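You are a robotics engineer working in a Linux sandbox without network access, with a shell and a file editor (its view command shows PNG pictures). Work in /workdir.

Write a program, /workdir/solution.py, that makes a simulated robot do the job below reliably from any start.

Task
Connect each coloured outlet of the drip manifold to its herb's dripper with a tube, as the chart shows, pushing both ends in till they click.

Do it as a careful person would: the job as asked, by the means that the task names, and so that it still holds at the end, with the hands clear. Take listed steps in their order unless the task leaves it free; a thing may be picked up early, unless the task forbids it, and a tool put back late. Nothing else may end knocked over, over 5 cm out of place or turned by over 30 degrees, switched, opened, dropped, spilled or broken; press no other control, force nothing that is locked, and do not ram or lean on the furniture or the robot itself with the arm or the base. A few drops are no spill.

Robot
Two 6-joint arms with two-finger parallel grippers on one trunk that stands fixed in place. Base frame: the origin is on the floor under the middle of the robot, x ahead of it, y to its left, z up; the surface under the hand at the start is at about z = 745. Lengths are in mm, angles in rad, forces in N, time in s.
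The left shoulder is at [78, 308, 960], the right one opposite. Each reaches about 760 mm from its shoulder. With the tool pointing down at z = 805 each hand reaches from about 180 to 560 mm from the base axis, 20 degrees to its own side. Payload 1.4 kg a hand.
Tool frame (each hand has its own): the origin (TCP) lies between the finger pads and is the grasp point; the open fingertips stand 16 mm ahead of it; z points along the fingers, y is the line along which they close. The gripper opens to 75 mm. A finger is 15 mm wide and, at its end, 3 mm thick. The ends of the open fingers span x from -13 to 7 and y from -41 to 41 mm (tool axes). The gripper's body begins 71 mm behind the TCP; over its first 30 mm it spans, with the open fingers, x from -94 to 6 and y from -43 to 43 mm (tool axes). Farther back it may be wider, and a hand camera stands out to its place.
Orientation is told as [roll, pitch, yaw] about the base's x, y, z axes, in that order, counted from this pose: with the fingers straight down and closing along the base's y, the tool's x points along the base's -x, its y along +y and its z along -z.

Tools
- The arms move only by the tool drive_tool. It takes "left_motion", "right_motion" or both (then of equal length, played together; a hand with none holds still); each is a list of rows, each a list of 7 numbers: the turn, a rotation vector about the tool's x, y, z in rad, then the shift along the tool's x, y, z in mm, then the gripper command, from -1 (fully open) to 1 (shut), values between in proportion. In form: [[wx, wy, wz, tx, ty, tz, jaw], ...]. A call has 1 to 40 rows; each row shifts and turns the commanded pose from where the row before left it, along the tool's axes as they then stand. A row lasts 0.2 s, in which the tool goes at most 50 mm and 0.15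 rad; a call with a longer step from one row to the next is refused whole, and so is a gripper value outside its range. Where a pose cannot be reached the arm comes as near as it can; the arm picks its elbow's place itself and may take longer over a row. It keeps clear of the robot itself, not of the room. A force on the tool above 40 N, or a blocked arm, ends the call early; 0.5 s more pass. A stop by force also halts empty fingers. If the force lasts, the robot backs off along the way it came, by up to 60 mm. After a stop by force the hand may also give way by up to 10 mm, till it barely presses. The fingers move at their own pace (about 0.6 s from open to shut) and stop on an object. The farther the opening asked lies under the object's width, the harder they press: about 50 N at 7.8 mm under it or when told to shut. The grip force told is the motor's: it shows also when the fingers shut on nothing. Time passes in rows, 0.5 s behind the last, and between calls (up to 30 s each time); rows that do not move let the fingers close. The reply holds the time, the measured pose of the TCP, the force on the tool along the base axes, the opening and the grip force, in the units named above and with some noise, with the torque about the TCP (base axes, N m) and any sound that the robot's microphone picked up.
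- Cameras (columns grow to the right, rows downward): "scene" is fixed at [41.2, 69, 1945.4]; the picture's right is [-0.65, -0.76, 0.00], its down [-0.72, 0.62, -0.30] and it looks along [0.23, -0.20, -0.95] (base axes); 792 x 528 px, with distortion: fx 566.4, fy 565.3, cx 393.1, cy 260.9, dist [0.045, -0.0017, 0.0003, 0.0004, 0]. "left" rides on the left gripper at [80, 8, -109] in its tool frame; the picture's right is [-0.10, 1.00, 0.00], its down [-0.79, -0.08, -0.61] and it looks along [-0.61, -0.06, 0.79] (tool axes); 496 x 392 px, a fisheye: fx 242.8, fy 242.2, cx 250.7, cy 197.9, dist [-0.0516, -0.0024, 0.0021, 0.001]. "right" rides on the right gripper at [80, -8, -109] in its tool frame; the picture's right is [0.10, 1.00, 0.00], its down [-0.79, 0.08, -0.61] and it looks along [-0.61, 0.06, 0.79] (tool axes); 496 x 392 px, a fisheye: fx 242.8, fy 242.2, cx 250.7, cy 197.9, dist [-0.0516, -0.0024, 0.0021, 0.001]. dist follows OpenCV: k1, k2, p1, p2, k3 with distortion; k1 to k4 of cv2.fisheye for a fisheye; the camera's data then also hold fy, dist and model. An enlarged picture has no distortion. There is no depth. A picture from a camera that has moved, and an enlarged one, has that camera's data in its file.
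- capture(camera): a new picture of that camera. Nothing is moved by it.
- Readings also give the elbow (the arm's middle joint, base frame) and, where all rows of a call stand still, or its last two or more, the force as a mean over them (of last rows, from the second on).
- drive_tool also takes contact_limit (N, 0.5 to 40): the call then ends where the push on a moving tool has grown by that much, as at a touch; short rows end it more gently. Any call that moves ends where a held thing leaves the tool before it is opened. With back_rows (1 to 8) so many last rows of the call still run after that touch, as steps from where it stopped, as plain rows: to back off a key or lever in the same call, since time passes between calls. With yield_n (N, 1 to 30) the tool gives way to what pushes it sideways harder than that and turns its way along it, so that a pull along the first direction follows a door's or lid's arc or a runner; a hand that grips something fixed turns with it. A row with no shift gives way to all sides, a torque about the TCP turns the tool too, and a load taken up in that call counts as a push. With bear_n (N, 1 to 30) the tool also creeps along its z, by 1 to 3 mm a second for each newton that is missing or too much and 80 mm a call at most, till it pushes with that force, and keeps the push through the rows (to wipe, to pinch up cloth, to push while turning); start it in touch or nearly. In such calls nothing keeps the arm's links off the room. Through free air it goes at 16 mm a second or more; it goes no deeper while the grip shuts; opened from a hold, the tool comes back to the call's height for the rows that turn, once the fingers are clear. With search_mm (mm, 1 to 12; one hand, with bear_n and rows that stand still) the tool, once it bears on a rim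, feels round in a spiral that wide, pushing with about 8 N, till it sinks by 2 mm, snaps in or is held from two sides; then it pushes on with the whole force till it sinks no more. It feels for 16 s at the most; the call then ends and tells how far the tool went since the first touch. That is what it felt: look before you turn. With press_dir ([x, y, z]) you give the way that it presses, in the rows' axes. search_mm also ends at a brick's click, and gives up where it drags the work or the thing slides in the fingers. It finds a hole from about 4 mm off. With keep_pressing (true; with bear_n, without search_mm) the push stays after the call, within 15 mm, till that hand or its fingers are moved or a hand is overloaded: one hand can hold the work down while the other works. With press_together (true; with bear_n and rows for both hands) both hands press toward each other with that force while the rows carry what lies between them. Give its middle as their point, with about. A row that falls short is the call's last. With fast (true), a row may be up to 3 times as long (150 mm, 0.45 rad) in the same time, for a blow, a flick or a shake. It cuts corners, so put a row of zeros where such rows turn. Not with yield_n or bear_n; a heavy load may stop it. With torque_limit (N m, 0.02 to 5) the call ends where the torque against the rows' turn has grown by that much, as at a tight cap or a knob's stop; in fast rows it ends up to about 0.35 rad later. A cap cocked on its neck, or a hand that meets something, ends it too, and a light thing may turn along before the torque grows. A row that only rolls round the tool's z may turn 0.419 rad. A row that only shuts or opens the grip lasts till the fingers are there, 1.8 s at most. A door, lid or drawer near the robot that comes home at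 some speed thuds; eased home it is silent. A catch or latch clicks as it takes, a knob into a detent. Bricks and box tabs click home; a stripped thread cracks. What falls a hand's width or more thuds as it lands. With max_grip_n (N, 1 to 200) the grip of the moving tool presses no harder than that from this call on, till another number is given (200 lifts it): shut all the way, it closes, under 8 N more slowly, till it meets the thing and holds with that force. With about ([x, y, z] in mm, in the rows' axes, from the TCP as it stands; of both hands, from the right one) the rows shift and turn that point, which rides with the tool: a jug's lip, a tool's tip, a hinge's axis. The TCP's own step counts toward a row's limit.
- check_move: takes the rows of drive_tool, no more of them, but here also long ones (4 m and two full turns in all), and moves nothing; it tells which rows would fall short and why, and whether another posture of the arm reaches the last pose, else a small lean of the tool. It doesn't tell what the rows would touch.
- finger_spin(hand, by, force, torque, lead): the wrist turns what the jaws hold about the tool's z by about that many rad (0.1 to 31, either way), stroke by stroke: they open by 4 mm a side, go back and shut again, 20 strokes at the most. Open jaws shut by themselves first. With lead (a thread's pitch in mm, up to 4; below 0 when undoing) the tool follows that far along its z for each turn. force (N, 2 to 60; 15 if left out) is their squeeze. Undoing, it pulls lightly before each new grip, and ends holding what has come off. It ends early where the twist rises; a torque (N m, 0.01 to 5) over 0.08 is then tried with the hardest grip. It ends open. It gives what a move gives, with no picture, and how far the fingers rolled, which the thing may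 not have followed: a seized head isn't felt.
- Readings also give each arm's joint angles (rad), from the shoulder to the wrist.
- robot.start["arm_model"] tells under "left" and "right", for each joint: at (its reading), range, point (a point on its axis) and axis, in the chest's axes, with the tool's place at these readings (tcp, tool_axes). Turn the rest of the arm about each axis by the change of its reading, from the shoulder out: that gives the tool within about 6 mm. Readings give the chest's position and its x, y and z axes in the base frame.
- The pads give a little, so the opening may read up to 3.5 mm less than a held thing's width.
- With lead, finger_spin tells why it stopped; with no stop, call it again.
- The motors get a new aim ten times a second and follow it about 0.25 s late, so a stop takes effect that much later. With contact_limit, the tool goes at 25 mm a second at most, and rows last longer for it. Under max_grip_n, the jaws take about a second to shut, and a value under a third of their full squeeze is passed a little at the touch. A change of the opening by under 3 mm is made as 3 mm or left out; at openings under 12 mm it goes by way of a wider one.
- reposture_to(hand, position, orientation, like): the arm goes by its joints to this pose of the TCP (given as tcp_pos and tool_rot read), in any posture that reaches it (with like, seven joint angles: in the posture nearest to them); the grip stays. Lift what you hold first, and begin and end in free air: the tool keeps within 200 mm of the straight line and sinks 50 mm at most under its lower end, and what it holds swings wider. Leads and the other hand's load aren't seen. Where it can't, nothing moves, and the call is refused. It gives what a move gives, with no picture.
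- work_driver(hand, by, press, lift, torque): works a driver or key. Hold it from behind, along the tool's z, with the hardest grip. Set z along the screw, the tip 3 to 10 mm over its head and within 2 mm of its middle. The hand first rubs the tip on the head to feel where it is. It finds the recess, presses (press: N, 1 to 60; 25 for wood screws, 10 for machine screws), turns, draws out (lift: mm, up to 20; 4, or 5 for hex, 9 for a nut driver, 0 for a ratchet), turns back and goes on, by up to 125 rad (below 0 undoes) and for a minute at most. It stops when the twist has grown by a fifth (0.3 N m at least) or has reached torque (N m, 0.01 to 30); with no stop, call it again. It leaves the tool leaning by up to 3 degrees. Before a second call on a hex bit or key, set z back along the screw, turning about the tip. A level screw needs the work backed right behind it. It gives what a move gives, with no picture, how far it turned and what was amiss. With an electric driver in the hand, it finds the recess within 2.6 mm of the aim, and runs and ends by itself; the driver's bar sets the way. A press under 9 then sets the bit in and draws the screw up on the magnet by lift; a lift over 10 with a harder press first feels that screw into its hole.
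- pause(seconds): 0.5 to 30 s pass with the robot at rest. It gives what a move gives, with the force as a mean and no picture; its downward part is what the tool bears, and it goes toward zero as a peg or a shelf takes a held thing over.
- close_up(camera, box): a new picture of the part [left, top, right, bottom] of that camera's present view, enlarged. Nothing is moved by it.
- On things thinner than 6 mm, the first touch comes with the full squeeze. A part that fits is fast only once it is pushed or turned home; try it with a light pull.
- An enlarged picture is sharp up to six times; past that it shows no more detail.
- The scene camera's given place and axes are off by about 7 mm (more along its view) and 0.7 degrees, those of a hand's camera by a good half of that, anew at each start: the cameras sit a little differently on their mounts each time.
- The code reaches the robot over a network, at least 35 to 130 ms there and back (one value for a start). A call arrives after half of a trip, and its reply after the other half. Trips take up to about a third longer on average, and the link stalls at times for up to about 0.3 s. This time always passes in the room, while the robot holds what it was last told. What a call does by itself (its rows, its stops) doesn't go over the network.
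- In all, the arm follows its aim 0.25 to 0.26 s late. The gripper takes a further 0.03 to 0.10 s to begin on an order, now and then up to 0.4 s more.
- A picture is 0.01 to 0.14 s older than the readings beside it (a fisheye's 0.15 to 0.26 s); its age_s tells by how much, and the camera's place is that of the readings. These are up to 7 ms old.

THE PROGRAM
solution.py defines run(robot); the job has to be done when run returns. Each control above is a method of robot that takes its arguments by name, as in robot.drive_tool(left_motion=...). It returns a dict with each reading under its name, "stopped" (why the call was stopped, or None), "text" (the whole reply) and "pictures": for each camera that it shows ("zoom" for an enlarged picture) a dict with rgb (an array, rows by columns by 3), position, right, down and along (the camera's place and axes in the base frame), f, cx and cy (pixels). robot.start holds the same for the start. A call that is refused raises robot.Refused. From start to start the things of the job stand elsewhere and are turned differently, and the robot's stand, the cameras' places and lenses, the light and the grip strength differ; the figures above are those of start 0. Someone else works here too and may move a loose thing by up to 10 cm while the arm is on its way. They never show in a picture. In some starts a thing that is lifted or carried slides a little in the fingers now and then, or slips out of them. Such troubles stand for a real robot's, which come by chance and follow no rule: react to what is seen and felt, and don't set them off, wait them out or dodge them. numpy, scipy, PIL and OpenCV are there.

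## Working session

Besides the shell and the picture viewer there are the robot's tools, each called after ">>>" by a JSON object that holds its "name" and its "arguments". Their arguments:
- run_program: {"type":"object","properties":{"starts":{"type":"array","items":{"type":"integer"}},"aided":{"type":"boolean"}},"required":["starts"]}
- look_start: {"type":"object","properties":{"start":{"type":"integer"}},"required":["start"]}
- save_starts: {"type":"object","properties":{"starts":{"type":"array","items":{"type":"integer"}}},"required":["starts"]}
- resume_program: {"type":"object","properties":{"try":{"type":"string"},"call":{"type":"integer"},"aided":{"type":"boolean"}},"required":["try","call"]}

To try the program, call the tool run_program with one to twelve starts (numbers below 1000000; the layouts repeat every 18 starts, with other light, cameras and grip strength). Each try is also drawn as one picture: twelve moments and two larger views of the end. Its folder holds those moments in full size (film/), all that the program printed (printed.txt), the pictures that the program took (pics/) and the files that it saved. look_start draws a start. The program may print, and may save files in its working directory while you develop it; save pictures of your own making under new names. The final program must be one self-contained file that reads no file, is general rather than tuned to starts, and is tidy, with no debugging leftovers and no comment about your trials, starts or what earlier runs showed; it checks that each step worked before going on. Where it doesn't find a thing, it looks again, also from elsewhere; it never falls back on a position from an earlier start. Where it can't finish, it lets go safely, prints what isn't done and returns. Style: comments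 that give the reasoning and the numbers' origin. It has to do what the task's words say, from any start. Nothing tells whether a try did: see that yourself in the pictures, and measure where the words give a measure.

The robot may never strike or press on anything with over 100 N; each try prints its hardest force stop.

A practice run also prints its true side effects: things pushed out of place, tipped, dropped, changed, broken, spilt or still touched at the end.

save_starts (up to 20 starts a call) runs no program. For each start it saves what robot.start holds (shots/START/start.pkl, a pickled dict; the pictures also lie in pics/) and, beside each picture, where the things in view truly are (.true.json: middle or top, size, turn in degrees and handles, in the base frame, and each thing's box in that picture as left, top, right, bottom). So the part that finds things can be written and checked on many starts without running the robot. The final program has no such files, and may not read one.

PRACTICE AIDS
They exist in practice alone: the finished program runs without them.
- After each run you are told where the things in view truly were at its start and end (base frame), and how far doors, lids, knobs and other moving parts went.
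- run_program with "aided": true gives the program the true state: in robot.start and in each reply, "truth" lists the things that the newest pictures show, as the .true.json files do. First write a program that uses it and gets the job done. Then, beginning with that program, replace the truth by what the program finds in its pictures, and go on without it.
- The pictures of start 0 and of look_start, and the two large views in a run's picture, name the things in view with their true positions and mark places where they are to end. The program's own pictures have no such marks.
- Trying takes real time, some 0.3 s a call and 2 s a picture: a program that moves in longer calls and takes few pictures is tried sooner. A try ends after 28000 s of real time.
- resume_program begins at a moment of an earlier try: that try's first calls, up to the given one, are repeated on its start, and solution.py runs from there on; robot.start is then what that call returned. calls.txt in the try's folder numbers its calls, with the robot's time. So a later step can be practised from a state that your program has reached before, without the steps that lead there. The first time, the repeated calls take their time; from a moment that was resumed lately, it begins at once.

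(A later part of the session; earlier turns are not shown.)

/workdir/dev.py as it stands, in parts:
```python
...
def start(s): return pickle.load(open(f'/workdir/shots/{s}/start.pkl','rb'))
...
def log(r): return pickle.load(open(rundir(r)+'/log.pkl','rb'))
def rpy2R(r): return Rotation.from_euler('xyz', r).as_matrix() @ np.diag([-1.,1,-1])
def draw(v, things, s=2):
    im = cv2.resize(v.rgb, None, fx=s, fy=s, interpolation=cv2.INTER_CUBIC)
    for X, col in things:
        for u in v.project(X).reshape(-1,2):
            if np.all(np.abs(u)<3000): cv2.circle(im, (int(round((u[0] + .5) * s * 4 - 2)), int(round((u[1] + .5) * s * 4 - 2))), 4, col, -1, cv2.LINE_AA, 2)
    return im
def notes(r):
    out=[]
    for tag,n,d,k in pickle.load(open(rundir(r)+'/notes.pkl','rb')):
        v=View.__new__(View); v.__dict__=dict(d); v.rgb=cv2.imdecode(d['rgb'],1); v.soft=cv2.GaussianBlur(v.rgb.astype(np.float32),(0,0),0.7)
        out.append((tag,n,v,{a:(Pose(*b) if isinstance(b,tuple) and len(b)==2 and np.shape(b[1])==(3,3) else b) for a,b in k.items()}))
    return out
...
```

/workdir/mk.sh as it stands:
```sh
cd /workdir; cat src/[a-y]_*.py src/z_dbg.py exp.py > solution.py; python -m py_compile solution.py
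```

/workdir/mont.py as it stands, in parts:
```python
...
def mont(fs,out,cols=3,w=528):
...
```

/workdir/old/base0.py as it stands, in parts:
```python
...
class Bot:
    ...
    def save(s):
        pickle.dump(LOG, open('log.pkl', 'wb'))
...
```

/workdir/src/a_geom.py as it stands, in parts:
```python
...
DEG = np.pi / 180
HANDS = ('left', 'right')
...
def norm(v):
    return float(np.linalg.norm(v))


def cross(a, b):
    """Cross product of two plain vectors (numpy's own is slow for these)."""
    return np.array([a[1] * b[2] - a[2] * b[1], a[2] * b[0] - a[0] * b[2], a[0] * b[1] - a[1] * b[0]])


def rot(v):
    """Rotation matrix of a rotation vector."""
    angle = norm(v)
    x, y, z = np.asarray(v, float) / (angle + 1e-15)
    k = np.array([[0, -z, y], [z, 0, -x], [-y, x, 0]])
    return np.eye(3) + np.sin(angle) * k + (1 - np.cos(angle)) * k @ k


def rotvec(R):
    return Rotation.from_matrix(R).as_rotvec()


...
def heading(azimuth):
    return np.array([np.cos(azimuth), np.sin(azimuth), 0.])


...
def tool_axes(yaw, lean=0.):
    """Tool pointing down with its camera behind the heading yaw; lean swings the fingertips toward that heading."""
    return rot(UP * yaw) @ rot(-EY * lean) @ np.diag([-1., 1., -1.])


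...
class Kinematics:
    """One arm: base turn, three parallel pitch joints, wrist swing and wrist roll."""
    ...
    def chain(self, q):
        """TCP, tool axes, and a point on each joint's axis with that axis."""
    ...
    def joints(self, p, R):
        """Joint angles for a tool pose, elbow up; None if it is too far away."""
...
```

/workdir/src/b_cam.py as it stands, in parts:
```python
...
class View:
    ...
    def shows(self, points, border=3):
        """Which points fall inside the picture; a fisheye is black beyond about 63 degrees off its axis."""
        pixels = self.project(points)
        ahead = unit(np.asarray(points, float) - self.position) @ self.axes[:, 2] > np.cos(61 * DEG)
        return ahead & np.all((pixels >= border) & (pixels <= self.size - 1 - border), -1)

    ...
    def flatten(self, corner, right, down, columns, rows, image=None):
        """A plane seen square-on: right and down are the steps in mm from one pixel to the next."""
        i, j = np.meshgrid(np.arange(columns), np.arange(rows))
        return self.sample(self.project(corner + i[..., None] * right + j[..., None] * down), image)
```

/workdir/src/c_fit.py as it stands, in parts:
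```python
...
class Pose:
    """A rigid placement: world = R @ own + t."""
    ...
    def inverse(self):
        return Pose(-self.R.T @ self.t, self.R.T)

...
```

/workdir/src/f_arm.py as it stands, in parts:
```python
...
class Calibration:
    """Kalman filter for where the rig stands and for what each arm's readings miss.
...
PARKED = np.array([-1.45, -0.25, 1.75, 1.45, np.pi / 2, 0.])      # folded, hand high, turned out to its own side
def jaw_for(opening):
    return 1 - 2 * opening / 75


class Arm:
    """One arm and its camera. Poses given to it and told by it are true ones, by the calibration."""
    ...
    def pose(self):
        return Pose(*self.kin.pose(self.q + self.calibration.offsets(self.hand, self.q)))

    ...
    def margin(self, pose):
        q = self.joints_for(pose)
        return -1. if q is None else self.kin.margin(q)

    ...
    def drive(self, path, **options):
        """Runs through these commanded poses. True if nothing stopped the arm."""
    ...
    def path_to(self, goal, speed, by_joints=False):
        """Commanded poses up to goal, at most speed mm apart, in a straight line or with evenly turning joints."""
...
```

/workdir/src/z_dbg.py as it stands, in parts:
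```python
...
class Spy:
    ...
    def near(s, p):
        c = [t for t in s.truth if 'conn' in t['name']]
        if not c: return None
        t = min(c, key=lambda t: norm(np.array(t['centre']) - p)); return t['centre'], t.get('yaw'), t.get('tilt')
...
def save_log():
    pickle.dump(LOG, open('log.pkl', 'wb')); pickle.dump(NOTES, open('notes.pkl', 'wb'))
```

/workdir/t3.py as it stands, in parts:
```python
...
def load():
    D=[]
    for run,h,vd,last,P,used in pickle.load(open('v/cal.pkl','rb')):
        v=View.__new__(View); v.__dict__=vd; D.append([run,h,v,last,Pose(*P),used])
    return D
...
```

```bash
cd /workdir; cat > t8.py <<'E'
exec(open('/workdir/dev.py').read())
L0=log(17); L=log(18); kin=Kinematics(L0[0][2],'left')
def P(r): return Pose(r['left_tcp_pos'],rpy2R(r['left_tool_rot']))
aim=P(L0[70][2])
for n,k,r in L[1:]:
    if n!='drive_tool': continue
    for row in k['left_motion']: aim=aim@Pose(row[3:6],rot(row[:3]))
    q=kin.joints(P(r).t,P(r).R); qc=kin.joints(aim.t,aim.R)
    p,R,pts,ax=kin.chain(q); F=np.array(r['left_wrist_force']); M=np.array(r['left_torque'])*1000
    tau=np.array([a@(np.cross(p-o,F)+M) for o,a in zip(pts,ax)])/1000
    print((qc-q)/DEG,-tau,np.round(-tau/(qc-q),0),M)
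E
python t8.py
```

```text
[-0.01  0.51  0.22 -0.59  0.07 -0.09] [-0.58  1.11  0.67 -0.04 -0.02 -0.01] [2461.  125.  178.    4.  -13.    8.] [-90.  50.  10.]
[-0.05  1.    0.43 -1.31  0.06 -0.19] [-0.4   1.42  0.59 -0.27 -0.13  0.01] [ 510.   81.   77.   12. -121.   -3.] [-100.   70.   40.]
[-0.07  1.55  0.53 -1.85  0.04 -0.06] [-0.29  1.98  0.67 -0.51 -0.33  0.06] [ 221.   73.   73.   16. -441.  -60.] [-110.  110.   30.]
[-0.1   2.02  0.68 -2.53 -0.05 -0.  ] [-0.91  2.67  0.97 -0.56 -0.26  0.  ] [519.  76.  82.  13. 268. -71.] [-180.   30.   40.]
[-0.32  2.48  0.7  -3.18 -0.43 -0.01] [-0.89  2.84  0.77 -0.85 -0.31  0.1 ] [ 161.   66.   63.   15.   41. -408.] [-140.  100.   50.]
[-0.54  2.69  1.1  -4.32 -0.84 -0.24] [-1.34  3.44  0.9  -1.06 -0.33  0.13] [142.  73.  47.  14.  22. -30.] [-140.   90.   50.]
[-0.66  3.24  1.07 -4.72 -1.13  0.36] [-1.62  4.04  1.17 -1.15 -0.42  0.12] [140.  71.  63.  14.  21.  19.] [-130.   70.   70.]
[-0.86  3.7   1.07 -5.35 -1.5   0.44] [-1.34  4.58  1.39 -1.26 -0.71  0.12] [90. 71. 74. 13. 27. 16.] [-140.   90.   70.]
[-1.21  3.75  1.32 -6.35 -2.35  0.38] [-2.07  5.32  1.53 -1.53 -0.66  0.17] [98. 81. 66. 14. 16. 25.] [-150.  100.   90.]
[-1.38  4.29  1.19 -6.79 -2.69  0.59] [-2.02  5.36  1.43 -1.61 -0.74  0.17] [84. 72. 68. 14. 16. 16.] [-130.   60.   90.]
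[-1.62  4.43  1.56 -7.82 -3.26  1.04] [-2.54  6.22  1.87 -1.69 -0.87  0.17] [90. 80. 69. 12. 15.  9.] [-130.   40.   90.]
[-1.84  4.66  1.78 -8.64 -3.89  1.31] [-2.91  6.23  1.6  -1.94 -0.79  0.27] [91. 76. 51. 13. 12. 12.] [-80.  70.  70.]
```

```bash
cd /workdir; cat > exp.py <<'E'
K=np.array([80,80,80,12,10,10.])*1000
def run(robot):
    robot=Spy(robot)
    try:
        L0=pickle.load(open('/workdir/runs/017_start6/log.pkl','rb')); kin=Kinematics(L0[0][2],'left')
        P=lambda r: Pose(r['left_tcp_pos'],Rotation.from_euler('xyz', r['left_tool_rot']).as_matrix() @ tool_axes(0.))
        aim=P(L0[0][2]); 
        for n,k,r in L0[1:70]:
            if n=='drive_tool' and 'left_motion' in k:
                for row in k['left_motion']: aim=aim@Pose(row[3:6],rot(row[:3]))
        now=P(robot.start); print(aim.t,now.t)
        tip=np.array([7.,.4,22.2])+10*np.array([.766,0,.643]); down=now.R@[.766,0,.643]
        def go(depth,F):
            nonlocal aim
            g=Pose(now.t+down*depth+[-.7,-.6,0],now.R); q=kin.joints(g.t,g.R); p,R,pts,ax=kin.chain(q)
            tau=np.array([a@np.cross(g(tip)-o,down*F) for o,a in zip(pts,ax)]); c=Pose(*kin.pose(q+tau/K))
            s=aim.inverse()@c; n=3; path=[Pose(aim.t+(c.t-aim.t)*k/n,aim.R@rot(rotvec(s.R)*k/n)) for k in range(1,n+1)]+[c,c]
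            rows=[[float(x) for x in (*rotvec((a.inverse()@b).R),*(a.inverse()@b).t,1)] for a,b in zip([aim]+path,path)]
            r=robot.drive_tool(left_motion=rows); aim=c; robot.close_up(camera='left',box=[170,120,330,280])
            print(depth,F,tau/K/DEG,P(r)(tip)-now(tip),rotvec(P(r).R@now.R.T)/DEG,r['left_wrist_force'],robot.near([379,160,811])); return r
        for d,F in [(3,0),(6,1),(9,3),(10,6),(10,10),(10,14),(10,18),(11,22),(11,26),(11,30),(11,34),(11,15),(11,0),(11,-3),(11,-6),(11,0)]:
            if go(d,F)['stopped']: break
    finally: save_log()
E
sh mk.sh
```

```text
(no output)
```

>>> {"name": "resume_program", "arguments": {"try": "017_start6", "call": 69, "aided": true}}

```text
start 6: the program ran to its end; ended at 118 s after 32 calls; force stops 0; side effects: drip tube a is still touched; picture: runs/019_start6/film.png
truly, at the start (base frame, mm): drip tube middle [478.0, 364.0, 749.0]; tube connector middle [318.0, 360.0, 752.0], turned -89.0 degrees; tube connector middle [638.0, 367.0, 752.0], turned -89.0 degrees; drip tube middle [556.0, -234.0, 749.0]; tube connector middle [396.0, -226.0, 752.0], turned -94.0 degrees; tube connector middle [716.0, -240.0, 752.0], turned -93.0 degrees; drip tube middle [465.0, 410.0, 749.0]; tube connector middle [305.0, 415.0, 752.0], turned -92.0 degrees; tube connector middle [625.0, 407.0, 752.0], turned -92.0 degrees; drip tube middle [562.0, -324.0, 749.0]; tube connector middle [402.0, -322.0, 752.0], turned -91.0 degrees; tube connector middle [723.0, -326.0, 752.0], turned -91.0 degrees; drip tube middle [525.0, 428.0, 749.0]; tube connector middle [365.0, 424.0, 752.0], turned -90.0 degrees; tube connector middle [685.0, 430.0, 752.0], turned -89.0 degrees; drip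 tube middle [518.0, -387.0, 749.0]
truly, at the end (base frame, mm): drip tube middle [403.0, 263.0, 839.0]; tube connector middle [380.0, 162.0, 807.0], turned -22.0 degrees; tube connector middle [421.0, 389.0, 759.0], turned -5.0 degrees; drip tube middle [556.0, -234.0, 749.0]; tube connector middle [396.0, -226.0, 752.0], turned -94.0 degrees; tube connector middle [716.0, -240.0, 752.0], turned -93.0 degrees; drip tube middle [465.0, 411.0, 749.0]; tube connector middle [305.0, 415.0, 752.0], turned -91.0 degrees; tube connector middle [625.0, 407.0, 752.0], turned -91.0 degrees; drip tube middle [562.0, -324.0, 749.0]; tube connector middle [402.0, -322.0, 752.0], turned -91.0 degrees; tube connector middle [723.0, -326.0, 752.0], turned -91.0 degrees; drip tube middle [525.0, 428.0, 749.0]; tube connector middle [365.0, 424.0, 752.0], turned -90.0 degrees; tube connector middle [685.0, 430.0, 752.0], turned -89.0 degrees; drip tube middle [518.0, -387.0, 749.0]
[371.6 151.8 828.2] [371.9 150.6 828.7]
3 0 [0. 0. 0. 0. 0. 0.] [-0.4 -1.  -2.2] [-0.   0.1 -0. ] [-0.6, 1.7, 0.1] ([379.0, 161.0, 818.0], -22.0, 1)
6 1 [ 0.   0.2  0.1 -0.2 -0.6  0. ] [-0.9 -1.5 -4.2] [ 0.1  0.3 -0.1] [-1.0, 1.6, 2.1] ([379.0, 161.0, 816.0], -22.0, 1)
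9 3 [ 0.   0.6  0.3 -0.7 -1.8  0. ] [-0.2 -1.2 -5.4] [0.1 0.1 0.1] [-0.2, -1.0, 5.1] ([379.0, 161.0, 815.0], -22.0, 1)
10 6 [ 0.1  1.3  0.6 -1.5 -3.6  0. ] [-0.5 -1.9 -8.5] [ 0.2  0.4 -0.1] [0.3, 0.3, 6.2] ([380.0, 161.0, 813.0], -22.0, 2)
10 10 [ 0.1  2.1  1.  -2.4 -5.9  0. ] [-1.  -2.7 -9.8] [-0.1  0.3  0. ] [0.8, 0.5, 9.1] ([380.0, 162.0, 813.0], -22.0, 2)
10 14 [ 0.2  3.   1.4 -3.4 -8.3  0. ] [ -1.3  -2.9 -10.9] [-0.2  0.4  0.2] [0.1, 0.2, 13.0] ([380.0, 162.0, 812.0], -22.0, 2)
10 18 [  0.2   3.8   1.8  -4.4 -10.7   0. ] [ -1.4  -3.  -12.6] [-0.2  0.6  0.2] [0.1, 1.6, 16.4] ([380.0, 162.0, 811.0], -22.0, 2)
     # 15 ['heard=snap']
11 22 [  0.3   4.6   2.1  -5.4 -13.    0. ] [ -1.9  -3.5 -16.6] [-0.4  0.6  0.2] [0.6, 1.5, 17.0] ([380.0, 162.0, 807.0], -22.0, 1)
11 26 [  0.3   5.5   2.5  -6.4 -15.4   0. ] [ -2.1  -3.6 -17.4] [-0.5  0.7  0.2] [1.2, 1.4, 22.4] ([380.0, 162.0, 807.0], -22.0, 1)
11 30 [  0.4   6.3   2.9  -7.3 -17.7   0.1] [ -2.6  -4.3 -18.1] [-0.6  1.   0.3] [-0.1, 3.1, 24.5] ([380.0, 162.0, 807.0], -22.0, 1)
11 34 [  0.5   7.2   3.3  -8.3 -20.1   0.1] [ -3.4  -3.7 -19. ] [-0.6  1.1  0.3] [0.9, 2.6, 28.4] ([380.0, 162.0, 807.0], -22.0, 1)
11 15 [ 0.2  3.2  1.5 -3.7 -8.9  0. ] [ -1.2  -2.7 -15.8] [-0.4  0.6  0.2] [0.5, 0.4, 12.0] ([380.0, 162.0, 807.0], -22.0, 1)
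11 0 [0. 0. 0. 0. 0. 0.] [ -0.4  -0.1 -12.8] [0.3 0.4 0.3] [0.3, 0.1, -1.1] ([380.0, 162.0, 807.0], -22.0, 1)
11 -3 [-0.  -0.6 -0.3  0.7  1.8 -0. ] [ -0.1   0.  -12.3] [0.4 0.3 0.2] [0.5, -0.3, -3.0] ([380.0, 162.0, 807.0], -22.0, 1)
11 -6 [-0.1 -1.3 -0.6  1.5  3.5 -0. ] [  0.2  -0.3 -11.4] [0.4 0.2 0.1] [1.4, -1.1, -9.5] ([380.0, 162.0, 807.0], -22.0, 1)
11 0 [0. 0. 0. 0. 0. 0.] [ -0.4  -0.3 -12.7] [0.4 0.4 0.2] [-0.2, -0.1, -1.2] ([380.0, 162.0, 807.0], -22.0, 1)
```

```bash
cd /workdir; cat > t9.py <<'E'
exec(open('/workdir/dev.py').read())
N=[n for r in ('14','17') for n in notes(r) if n[0]=='survey']
print([(n[1],n[2].position.round(0),n[3]['rig'] is not None) for n in N])
ims=[]
for tag,n,v,k in N[:6]:
    rig=k['rig']
    th=[]
    def line(a,b): return rig(np.linspace(a,b,40))
    for z in (65,):
        th+=[(line([77,-265,z],[77,265,z]),(0,255,0)),(line([227,-265,z],[227,265,z]),(0,255,0)),(line([77,265,z],[227,265,z]),(0,255,0)),(line([77,-265,z],[227,-265,z]),(0,255,0))]
    th+=[(line([0,-215,24],[0,255,24]),(255,0,255))]
    ims.append(draw(v,[(X[v.shows(X)],c) for X,c in th],1))
mont(ims,'v/a.png',3,600)
E
python t9.py
```

```text
[(5, array([ 352.,  158., 1046.]), True), (7, array([367., 290., 988.]), True), (9, array([357., -46., 984.]), True), (12, array([ 344., -105., 1048.]), True), (14, array([ 362., -191.,  988.]), True), (16, array([353.,  51., 987.]), True), (5, array([ 352.,  157., 1047.]), True), (7, array([415., 309., 958.]), True), (9, array([366., -40., 975.]), True), (11, array([348., 236., 975.]), True), (13, array([369.,  71., 948.]), True)]
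```

View /workdir/v/a.png

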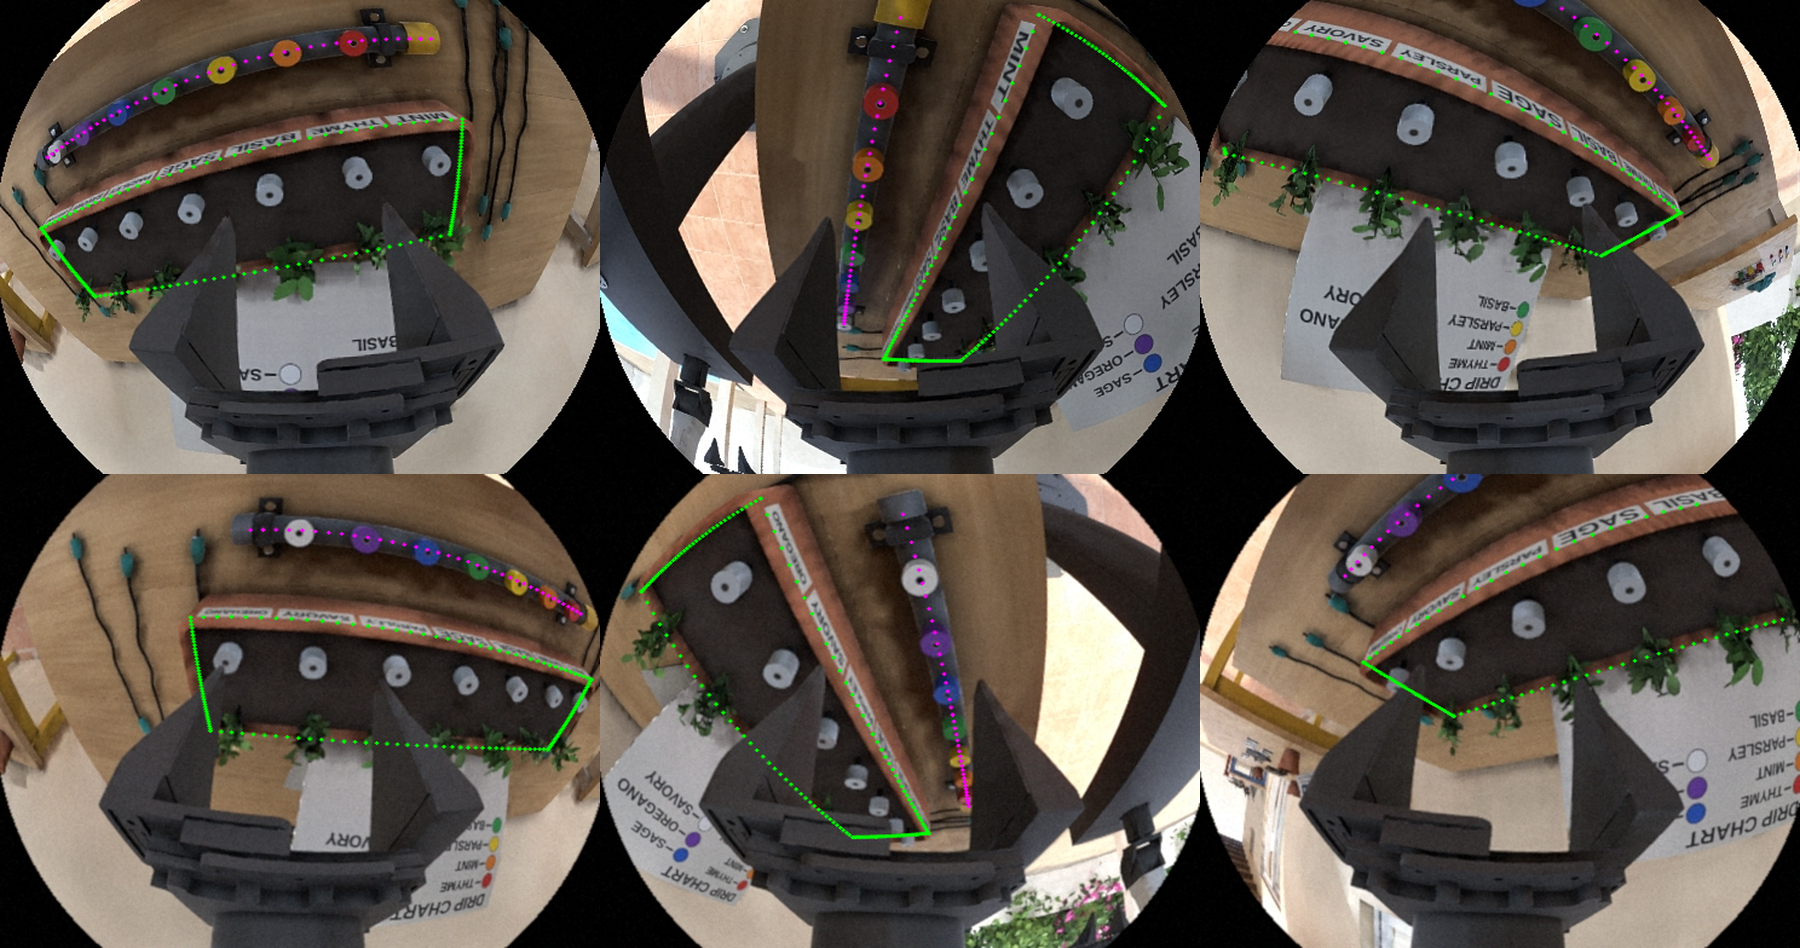

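```bash
cd /workdir; cat > t9.py <<'E'
exec(open('/workdir/dev.py').read())
N=[n for r in ('14','17') for n in notes(r) if n[0]=='survey']
def flat(nt,corner,right,down,W,H,s=2,step=20,lab=(0,1)):
    v=nt[2]; rig=nt[3]['rig']; corner=np.array(corner,float); right=np.array(right,float); down=np.array(down,float)
    im=v.flatten(rig(corner),rig.R@right/s,rig.R@down/s,W*s,H*s,v.rgb).copy(); im=np.clip(im*1.5,0,255).astype(np.uint8)
    for a in range(0,W,step):
        cv2.line(im,(a*s,0),(a*s,6),(0,255,0)); cv2.putText(im,str(int((corner+a*right)[lab[0]])),(a*s,18),0,0.33,(255,255,0))
    for b in range(0,H,step):
        cv2.line(im,(0,b*s),(6,b*s),(0,255,0)); cv2.putText(im,str(int((corner+b*down)[lab[1]])),(8,b*s+4),0,0.33,(255,255,0))
    for a in range(0,W,step):
        for b in range(0,H,step): im[b*s,a*s]=(0,255,0)
    return im
A=[flat(N[i],[120,320,24],[0,-1,0],[-1,0,0],200,180,lab=(1,0)) for i in (0,1)]+[flat(N[i],[120,-120,24],[0,-1,0],[-1,0,0],200,180,lab=(1,0)) for i in (3,4)]
B=[flat(N[i],[77,300,100],[0,-1,0],[0,0,-1],400,110,lab=(1,2)) for i in (0,10)]
C=[flat(N[i],[77,100,100],[0,-1,0],[0,0,-1],400,110,lab=(1,2)) for i in (3,2)]
D=[flat(N[i],[195,200,180],[0,-1,0],[0,0,-1],400,140,lab=(1,2)) for i in (2,10)]
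Image.fromarray(np.vstack([np.hstack(x) for x in (A,B,C,D)])).save('v/a.png')
E
python t9.py
```

```text
(no output)
```

View /workdir/v/a.png

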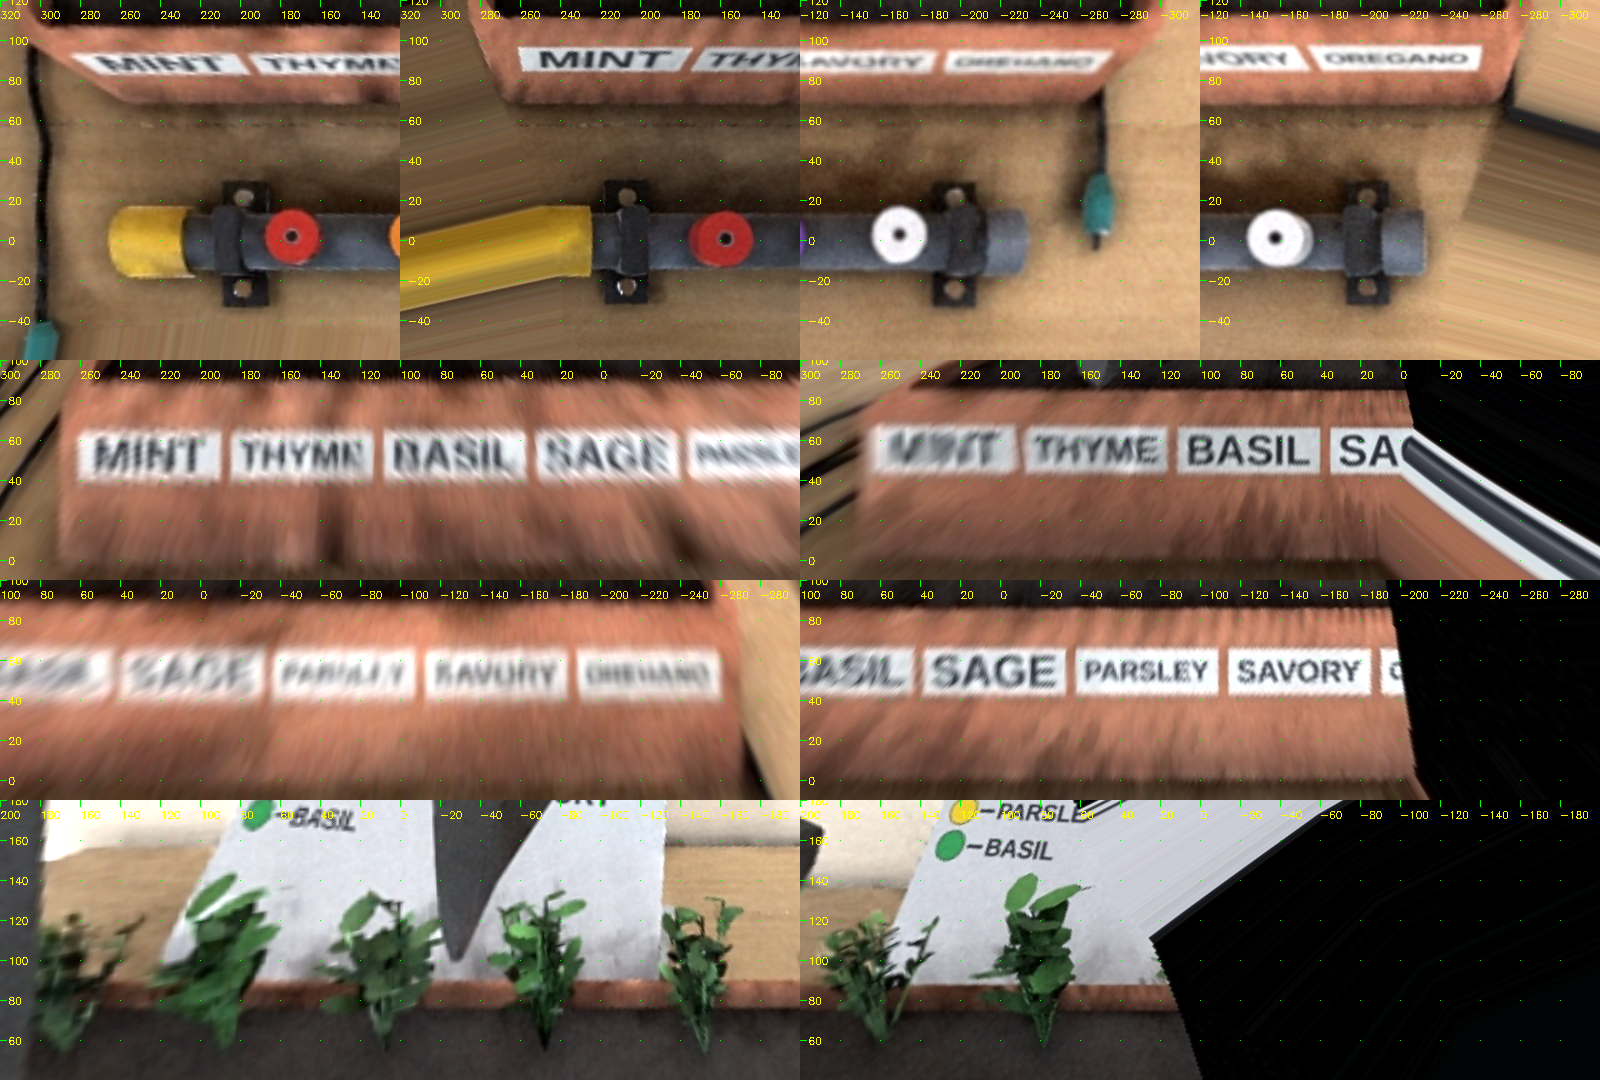

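```bash
cd /workdir; cat > exp.py <<'E'
def run(robot):
    import re
    a=Arm(robot,'right'); b=Arm(robot,'left'); cal=Calibration(Pose([300,0,745])); a.calibration=b.calibration=cal
    b.drive(b.path_to(Pose(*b.kin.pose(PARKED)),45,True)); a.jaw=jaw_for(26)
    a.drive(a.path_to(Pose([330,-300,950],tool_axes(0)),45,True))
    rng=np.random.default_rng(0); out=[]
    while len(out)<260:
        yaw,lean,side=rng.uniform(-125,125)*DEG,rng.uniform(-30,45)*DEG,rng.uniform(-30,30)*DEG*(rng.random()<.6)
        R=rot(heading(yaw)*side)@tool_axes(yaw,lean); z=rng.choice([770,770,820,870]); y=rng.choice([-20,-130,-220,-300,-380,-450,-520])
        P=[Pose([x,y,z],R) for x in np.arange(340,120,-7)]; ok=[a.margin(p)>0.03 for p in P]
        n=ok.index(False) if False in ok else len(ok)
        if n<15: continue
        q0,q1=a.kin.joints(a.aim.t,a.aim.R),a.kin.joints(P[0].t,R); path=[Pose(*a.kin.pose(q0+(q1-q0)*s)) for s in np.arange(1,8)/8]+P[:n]
        r=robot.check_move(right_motion=a.rows(path)); m=re.search(r'row (\d+): ([^\n;]*)',r['text'])
        out.append((yaw,lean,side,y,z,R,[p.t[0] for p in path],int(m[1]) if m else None,m[2] if m else '',r['text'] if len(out)<8 else ''))
    pickle.dump(out,open('probe.pkl','wb'))
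E
sh mk.sh
```

```text
(no output)
```

>>> {"name": "run_program", "arguments": {"starts": [14]}}

```text
start 14: the program ran to its end; ended at 17 s after 262 calls; force stops 0; side effects: none; picture: runs/020_start14/film.png
truly, at the start (base frame, mm): drip tube middle [396.0, 161.0, 749.0]; tube connector middle [236.0, 166.0, 752.0], turned -92.0 degrees; tube connector middle [556.0, 154.0, 752.0], turned -92.0 degrees; drip tube middle [451.0, -461.0, 749.0]; tube connector middle [290.0, -462.0, 752.0], turned -90.0 degrees; tube connector middle [611.0, -461.0, 752.0], turned -90.0 degrees; drip tube middle [407.0, 219.0, 749.0]; tube connector middle [247.0, 229.0, 752.0], turned -93.0 degrees; tube connector middle [567.0, 210.0, 752.0], turned -93.0 degrees; drip tube middle [338.0, -563.0, 749.0]; tube connector middle [184.0, -608.0, 752.0], turned -78.0 degrees; tube connector middle [488.0, -510.0, 752.0], turned -71.0 degrees; drip tube middle [339.0, 241.0, 749.0]; tube connector middle [179.0, 240.0, 752.0], turned -90.0 degrees; tube connector middle [499.0, 240.0, 752.0], turned -90.0 degrees; drip tube middle [379.0, -590.0, 751.0]
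truly, at the end (base frame, mm): drip tube middle [396.0, 161.0, 749.0]; tube connector middle [236.0, 166.0, 752.0], turned -92.0 degrees; tube connector middle [556.0, 154.0, 752.0], turned -92.0 degrees; drip tube middle [451.0, -461.0, 749.0]; tube connector middle [290.0, -462.0, 752.0], turned -90.0 degrees; tube connector middle [611.0, -461.0, 752.0], turned -90.0 degrees; drip tube middle [407.0, 219.0, 749.0]; tube connector middle [247.0, 229.0, 752.0], turned -93.0 degrees; tube connector middle [567.0, 210.0, 752.0], turned -93.0 degrees; drip tube middle [338.0, -563.0, 749.0]; tube connector middle [184.0, -608.0, 752.0], turned -78.0 degrees; tube connector middle [488.0, -510.0, 752.0], turned -71.0 degrees; drip tube middle [339.0, 241.0, 749.0]; tube connector middle [179.0, 240.0, 752.0], turned -90.0 degrees; tube connector middle [499.0, 240.0, 752.0], turned -90.0 degrees; drip tube middle [379.0, -590.0, 751.0]
```

```bash
cd /workdir; cat > t10.py <<'E'
exec(open('/workdir/dev.py').read())
O=pickle.load(open('runs/020_start14/probe.pkl','rb'))
from collections import Counter
print(Counter(re_ for re_ in [__import__('re').sub(r'[\d.]+','N',o[8]) for o in O]))
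for o in O[:3]: print(o[9][:500])
for o in sorted(O,key=lambda o:(o[4],o[3],o[0])):
    if o[4]==770 and abs(o[2])<1e-6: print(o[3],int(o[0]/DEG),int(o[1]/DEG),'lim',(o[6][o[7]-1],o[7]) if o[7] else ('>',o[6][-1]))
E
python t10.py; ls runs/020_start14 runs/020_start14/film
```

```text
Counter({"the arm would meet the robot's body": 214, '': 46})
right hand would fall short: row 30, 31, 32 (row 30: the arm would meet the robot's body; short by 8.0 mm and 0.0 rad; no clear posture reaches the last pose from here; it does with the tool turned by [-0.262, 0.384, -0.244] rad about the base axes)
right hand would fall short: row 36, 37, 38, 39 (row 36: the arm would meet the robot's body; short by 7.0 mm and 0.0 rad; no clear posture reaches the last pose from here; it does with the tool turned by [0.244, -0.052, -0.087] rad about the base axes)
right hand would fall short: row 24, 25, 26, 27, 28, 29, 30, 31, 32, 33, 34, 35, 36, 37, 38, 39 (row 24: the arm would meet the robot's body; short by 7.0 mm and 0.0 rad; no clear posture reaches the last pose from here)
-520 -124 36 lim ('>', np.float64(123.0))
-520 -121 39 lim ('>', np.float64(123.0))
-520 -121 15 lim ('>', np.float64(123.0))
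-520 -116 -20 lim ('>', np.float64(123.0))
-520 -89 12 lim (np.float64(179.0), 31)
-520 -4 -16 lim ('>', np.float64(123.0))
-520 35 -17 lim ('>', np.float64(123.0))
-450 -109 10 lim (np.float64(200.0), 28)
-450 -96 6 lim (np.float64(193.0), 29)
-450 -26 35 lim (np.float64(305.0), 13)
-450 -19 35 lim (np.float64(312.0), 12)
-450 21 -20 lim (np.float64(165.0), 33)
-450 42 2 lim (np.float64(193.0), 29)
-450 61 5 lim (np.float64(193.0), 29)
-450 90 -11 lim ('>', np.float64(214.0))
-450 98 -26 lim ('>', np.float64(221.0))
-380 -121 -17 lim (np.float64(235.0), 23)
-380 -117 -20 lim (np.float64(228.0), 24)
-380 -51 14 lim (np.float64(249.0), 21)
-380 -11 0 lim (np.float64(179.0), 31)
-380 -7 11 lim (np.float64(263.0), 19)
-380 32 -13 lim (np.float64(172.0), 32)
-380 43 11 lim (np.float64(200.0), 28)
-380 56 -10 lim (np.float64(186.0), 30)
-380 80 0 lim (np.float64(200.0), 28)
-380 104 -18 lim (np.float64(228.0), 24)
-300 -103 25 lim ('>', np.float64(214.0))
-300 -60 -6 lim (np.float64(193.0), 29)
-300 -56 26 lim (np.float64(256.0), 20)
-300 -47 -9 lim (np.float64(179.0), 31)
-300 -29 -5 lim (np.float64(179.0), 31)
-300 -18 16 lim (np.float64(284.0), 16)
-300 23 -22 lim (np.float64(165.0), 33)
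-300 42 -2 lim (np.float64(186.0), 30)
-300 48 -15 lim (np.float64(179.0), 31)
-220 -93 4 lim (np.float64(200.0), 28)
-220 -71 -20 lim (np.float64(193.0), 29)
-220 -44 -18 lim (np.float64(172.0), 32)
-220 -39 19 lim (np.float64(270.0), 18)
-220 33 7 lim (np.float64(193.0), 29)
-220 56 21 lim (np.float64(235.0), 23)
-220 64 7 lim (np.float64(200.0), 28)
-220 72 42 lim ('>', np.float64(214.0))
-220 77 13 lim (np.float64(200.0), 28)
-220 81 9 lim (np.float64(200.0), 28)
-220 83 34 lim (np.float64(200.0), 28)
-220 84 28 lim (np.float64(200.0), 28)
-220 104 23 lim (np.float64(207.0), 27)
-130 0 -5 lim (np.float64(165.0), 33)
-130 1 41 lim (np.float64(312.0), 12)
-130 25 8 lim (np.float64(186.0), 30)
-130 39 42 lim (np.float64(277.0), 17)
-130 82 0 lim (np.float64(193.0), 29)
-20 -66 -16 lim ('>', np.float64(200.0))
-20 -46 26 lim (np.float64(270.0), 18)
-20 -35 12 lim (np.float64(256.0), 20)
-20 50 40 lim (np.float64(256.0), 20)
-20 52 4 lim (np.float64(193.0), 29)
-20 65 -3 lim (np.float64(193.0), 29)
runs/020_start14:
calls.txt
film
film.png
pics
printed.txt
probe.pkl
solution.py

runs/020_start14/film:
00_0s.png
01_0s.png
02_5s.png
03_5s.png
04_5s.png
05_10s.png
06_10s.png
07_15s.png
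08_15s.png
09_15s.png
10_17s.png
11_17s.png
```

View /workdir/runs/020_start14/film.png

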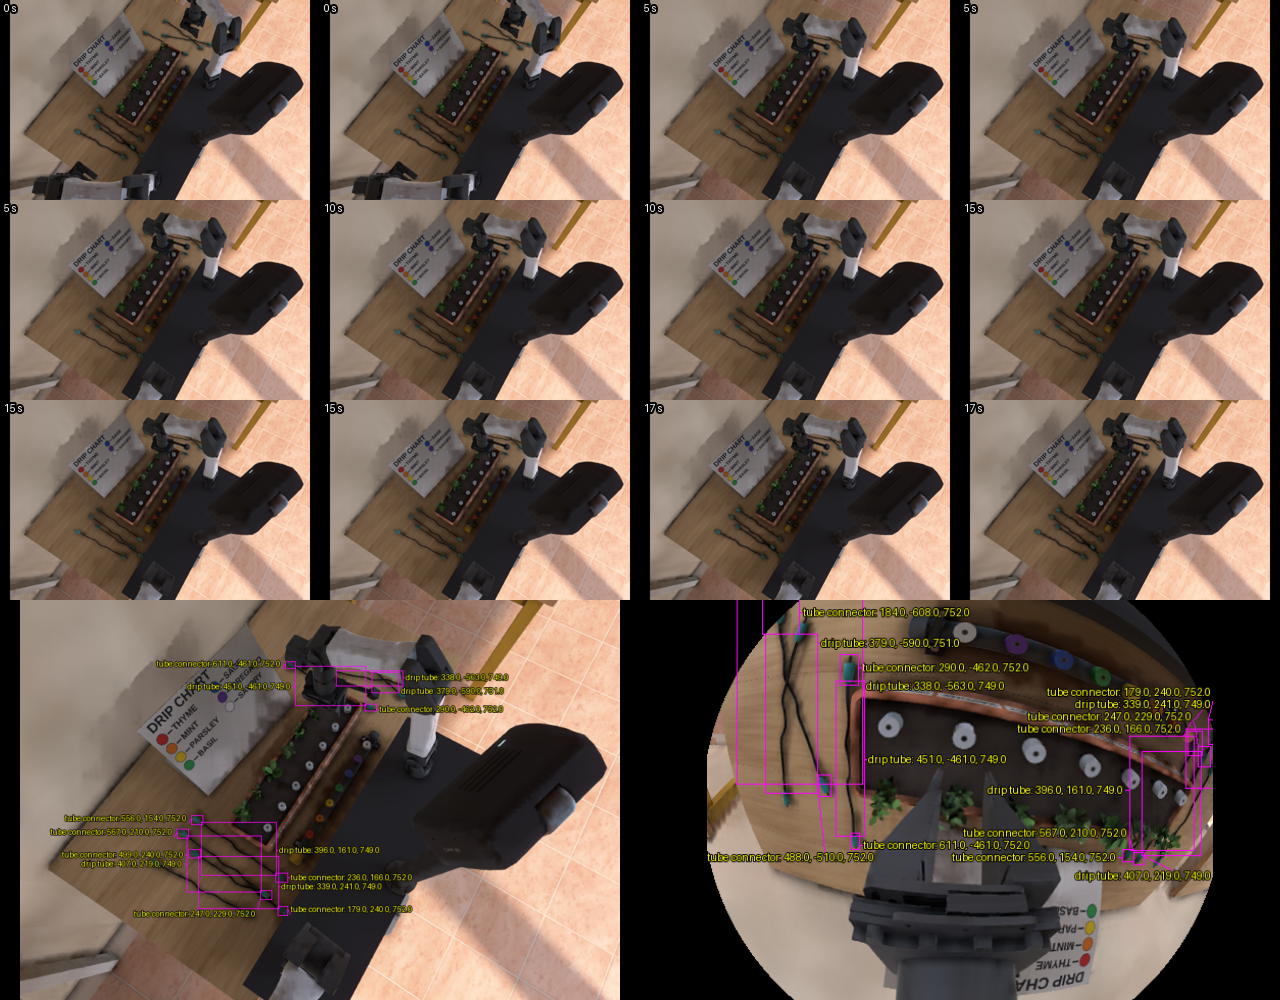

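```bash
cd /workdir; cat > t10.py <<'E'
exec(open('/workdir/dev.py').read())
from scipy.optimize import least_squares
O=pickle.load(open('runs/020_start14/probe.pkl','rb')); kin=Kinematics(start(14),'right')
def hand(w,p):
    front=np.linspace([7,16],[6,-71],8); back=np.array([[-8,16],[-21,3],[-34,-11],[-47,-24],[-60,-38],[-77,-46],[-94,-53],[-94,-71]])
    xz=np.vstack([front,back,(front+back)[2:]/2]); t=np.interp(xz[:,1],[-55,-42,-10,16],[27,24,10,3])
    f=[np.c_[xz[:,0],s*(w/2+t),xz[:,1],0*t] for s in(-1,1)]
    body=[[x,y*p[8],z,0] for x in(6,-44,-94) for y in(-1,0,1) for z in(-71,-86,-101)]
    cam=[[p[5],-8,p[6],p[7]]]+[[x,0,-108,8] for x in (20,40,60)]
    return np.vstack(f+[body,cam,[[-44,0,-125,35],[-44,0,-166,40]]])
def box(X,lo,hi):
    d=np.maximum(np.array(lo)-X,X-np.array(hi)); return np.linalg.norm(np.maximum(d,0),axis=-1)+np.minimum(d.max(-1),0)
def clear(t,R,p,det=False):
    H=hand(26,p); X=H[:,:3]@R.T+t; r=H[:,3]
    q=kin.joints(t,R); X=np.vstack([X,kin.chain(q)[2][3]]); r=np.r_[r,p[9]]
    a=box(X,[-300,-p[3],p[1]],[p[0],p[3],p[2]])-r
    d=np.c_[np.hypot(X[:,0]-60,X[:,1]+300)-p[4],X[:,2]-p[10]]; b=np.linalg.norm(np.maximum(d,0),axis=1)+np.minimum(d.max(1),0)-r+1e3*(X[:,2]<830)
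    return (min(a.min(),b.min()),a.argmin() if a.min()<b.min() else -b.argmin()) if det else min(a.min(),b.min())
def res(p):
    o_=[]
    for yaw,lean,side,y,z,R,xs,row,why,_ in O:
        if row and row>8: o_.append(clear(np.array([xs[row-1]+3.5,y,z]),R,p)-p[11])
        elif row: o_.append(max(0,clear(np.array([xs[7],y,z]),R,p)-p[11]) if row==8 else 0)
        else: o_.append(min(0,min(clear(np.array([x,y,z]),R,p) for x in xs[-1:6:-4])-p[11]))
    return np.r_[o_,(p-p0)*0.05]
p0=np.array([140,820,850,450,45,83,-122,18,43,40,1000,12.])
r=least_squares(res,p0,loss='soft_l1',f_scale=2,diff_step=1e-3); print(r.x); e=res(r.x)[:len(O)]; print(np.percentile(e,[0,2,10,50,90,98,100]))
for o,x in zip(O,e):
    if abs(x)>6: print(round(x),o[3],o[4],[int(a/DEG) for a in o[:3]],o[7] and o[6][o[7]-1],o[7] and clear(np.array([o[6][o[7]-1],o[3],o[4]]),o[5],r.x,True)[1])
E
time python t10.py
```

```text
[ 164.86  807.17  860.94  444.57   55.86   86.21 -121.81   14.8    33.09   40.    989.08   -4.04]
[-15.55  -6.33  -3.18   0.     3.58   8.    12.46]
-11 -380 870 [-29, 44, 0] 242.0 -71
12 -220 870 [17, -5, 5] 186.0 -71
11 -220 870 [13, 14, 20] 235.0 -71
-7 -220 770 [33, 7, 0] 193.0 -71
-16 -450 870 [-79, 42, 18] 151.0 -71
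8 -380 770 [-11, 0, 0] 179.0 6
7 -380 820 [-19, -1, -22] 193.0 -71
8 -450 870 [-84, 21, 0] 151.0 22
7 -130 770 [80, 37, -16] 228.0 52
12 -300 870 [2, 7, 0] 235.0 -71
-7 -450 770 [-98, 12, -24] 165.0 5
11 -450 770 [-109, 10, 0] 200.0 6
-7 -220 770 [20, 1, 9] 186.0 -71
-9 -220 820 [43, 23, 0] 200.0 -71
10 -300 770 [12, -27, -17] 158.0 28
real	0m17.407s
user	0m17.548s
sys	0m0.040s
```

```bash
cd /workdir; cat > t11.py <<'E'
exec(open('/workdir/dev.py').read())
import matplotlib; matplotlib.use('Agg'); import matplotlib.pyplot as plt
D=[]
for run in ('17','14','13:0','13:13'):
    L=log(run)
    for h in HANDS:
        kin=Kinematics(L[0][2],h); P=lambda r: Pose(r[h+'_tcp_pos'],rpy2R(r[h+'_tool_rot'])); aim=P(L[0][2]); q0=kin.joints(aim.t,aim.R); c0=q0
        for i,(n,k,r) in enumerate(L):
            if n!='drive_tool' or h+'_motion' not in k: continue
            cs=[c0]
            for row in k[h+'_motion']: aim=aim@Pose(row[3:6],rot(row[:3])); cs.append(kin.joints(aim.t,aim.R))
            if r['stopped'] or any(c is None for c in cs): break
            q=kin.joints(P(r).t,P(r).R); c=cs[-1]
            if not(run=='17' and i in(20,21,22,40,41,51,52,60,61)): D.append(np.r_[(c-q0)/DEG,(c-q)/DEG,(q-q0)/DEG,len(cs)-1])
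            if run=='17' and 42<=i<=68: print(i,(c-q0)/DEG,(q-q0)/DEG,(c-q)/DEG)
            q0,c0=q,c
D=np.array(D); f,ax=plt.subplots(2,3,figsize=(15,8))
for j,a in enumerate(ax.flat): a.plot(np.arcsinh(D[:,j]),D[:,6+j],'.'); a.grid(); a.set_ylim(-1.2,1.2); a.set_title(str(j))
plt.tight_layout(); plt.savefig('v/a.png',dpi=80)
E
python t11.py
```

```text
Traceback (most recent call last):
  File "/workdir/t11.py", line 2, in <module>
    import matplotlib; matplotlib.use('Agg'); import matplotlib.pyplot as plt
    ^^^^^^^^^^^^^^^^^
ModuleNotFoundError: No module named 'matplotlib'
```

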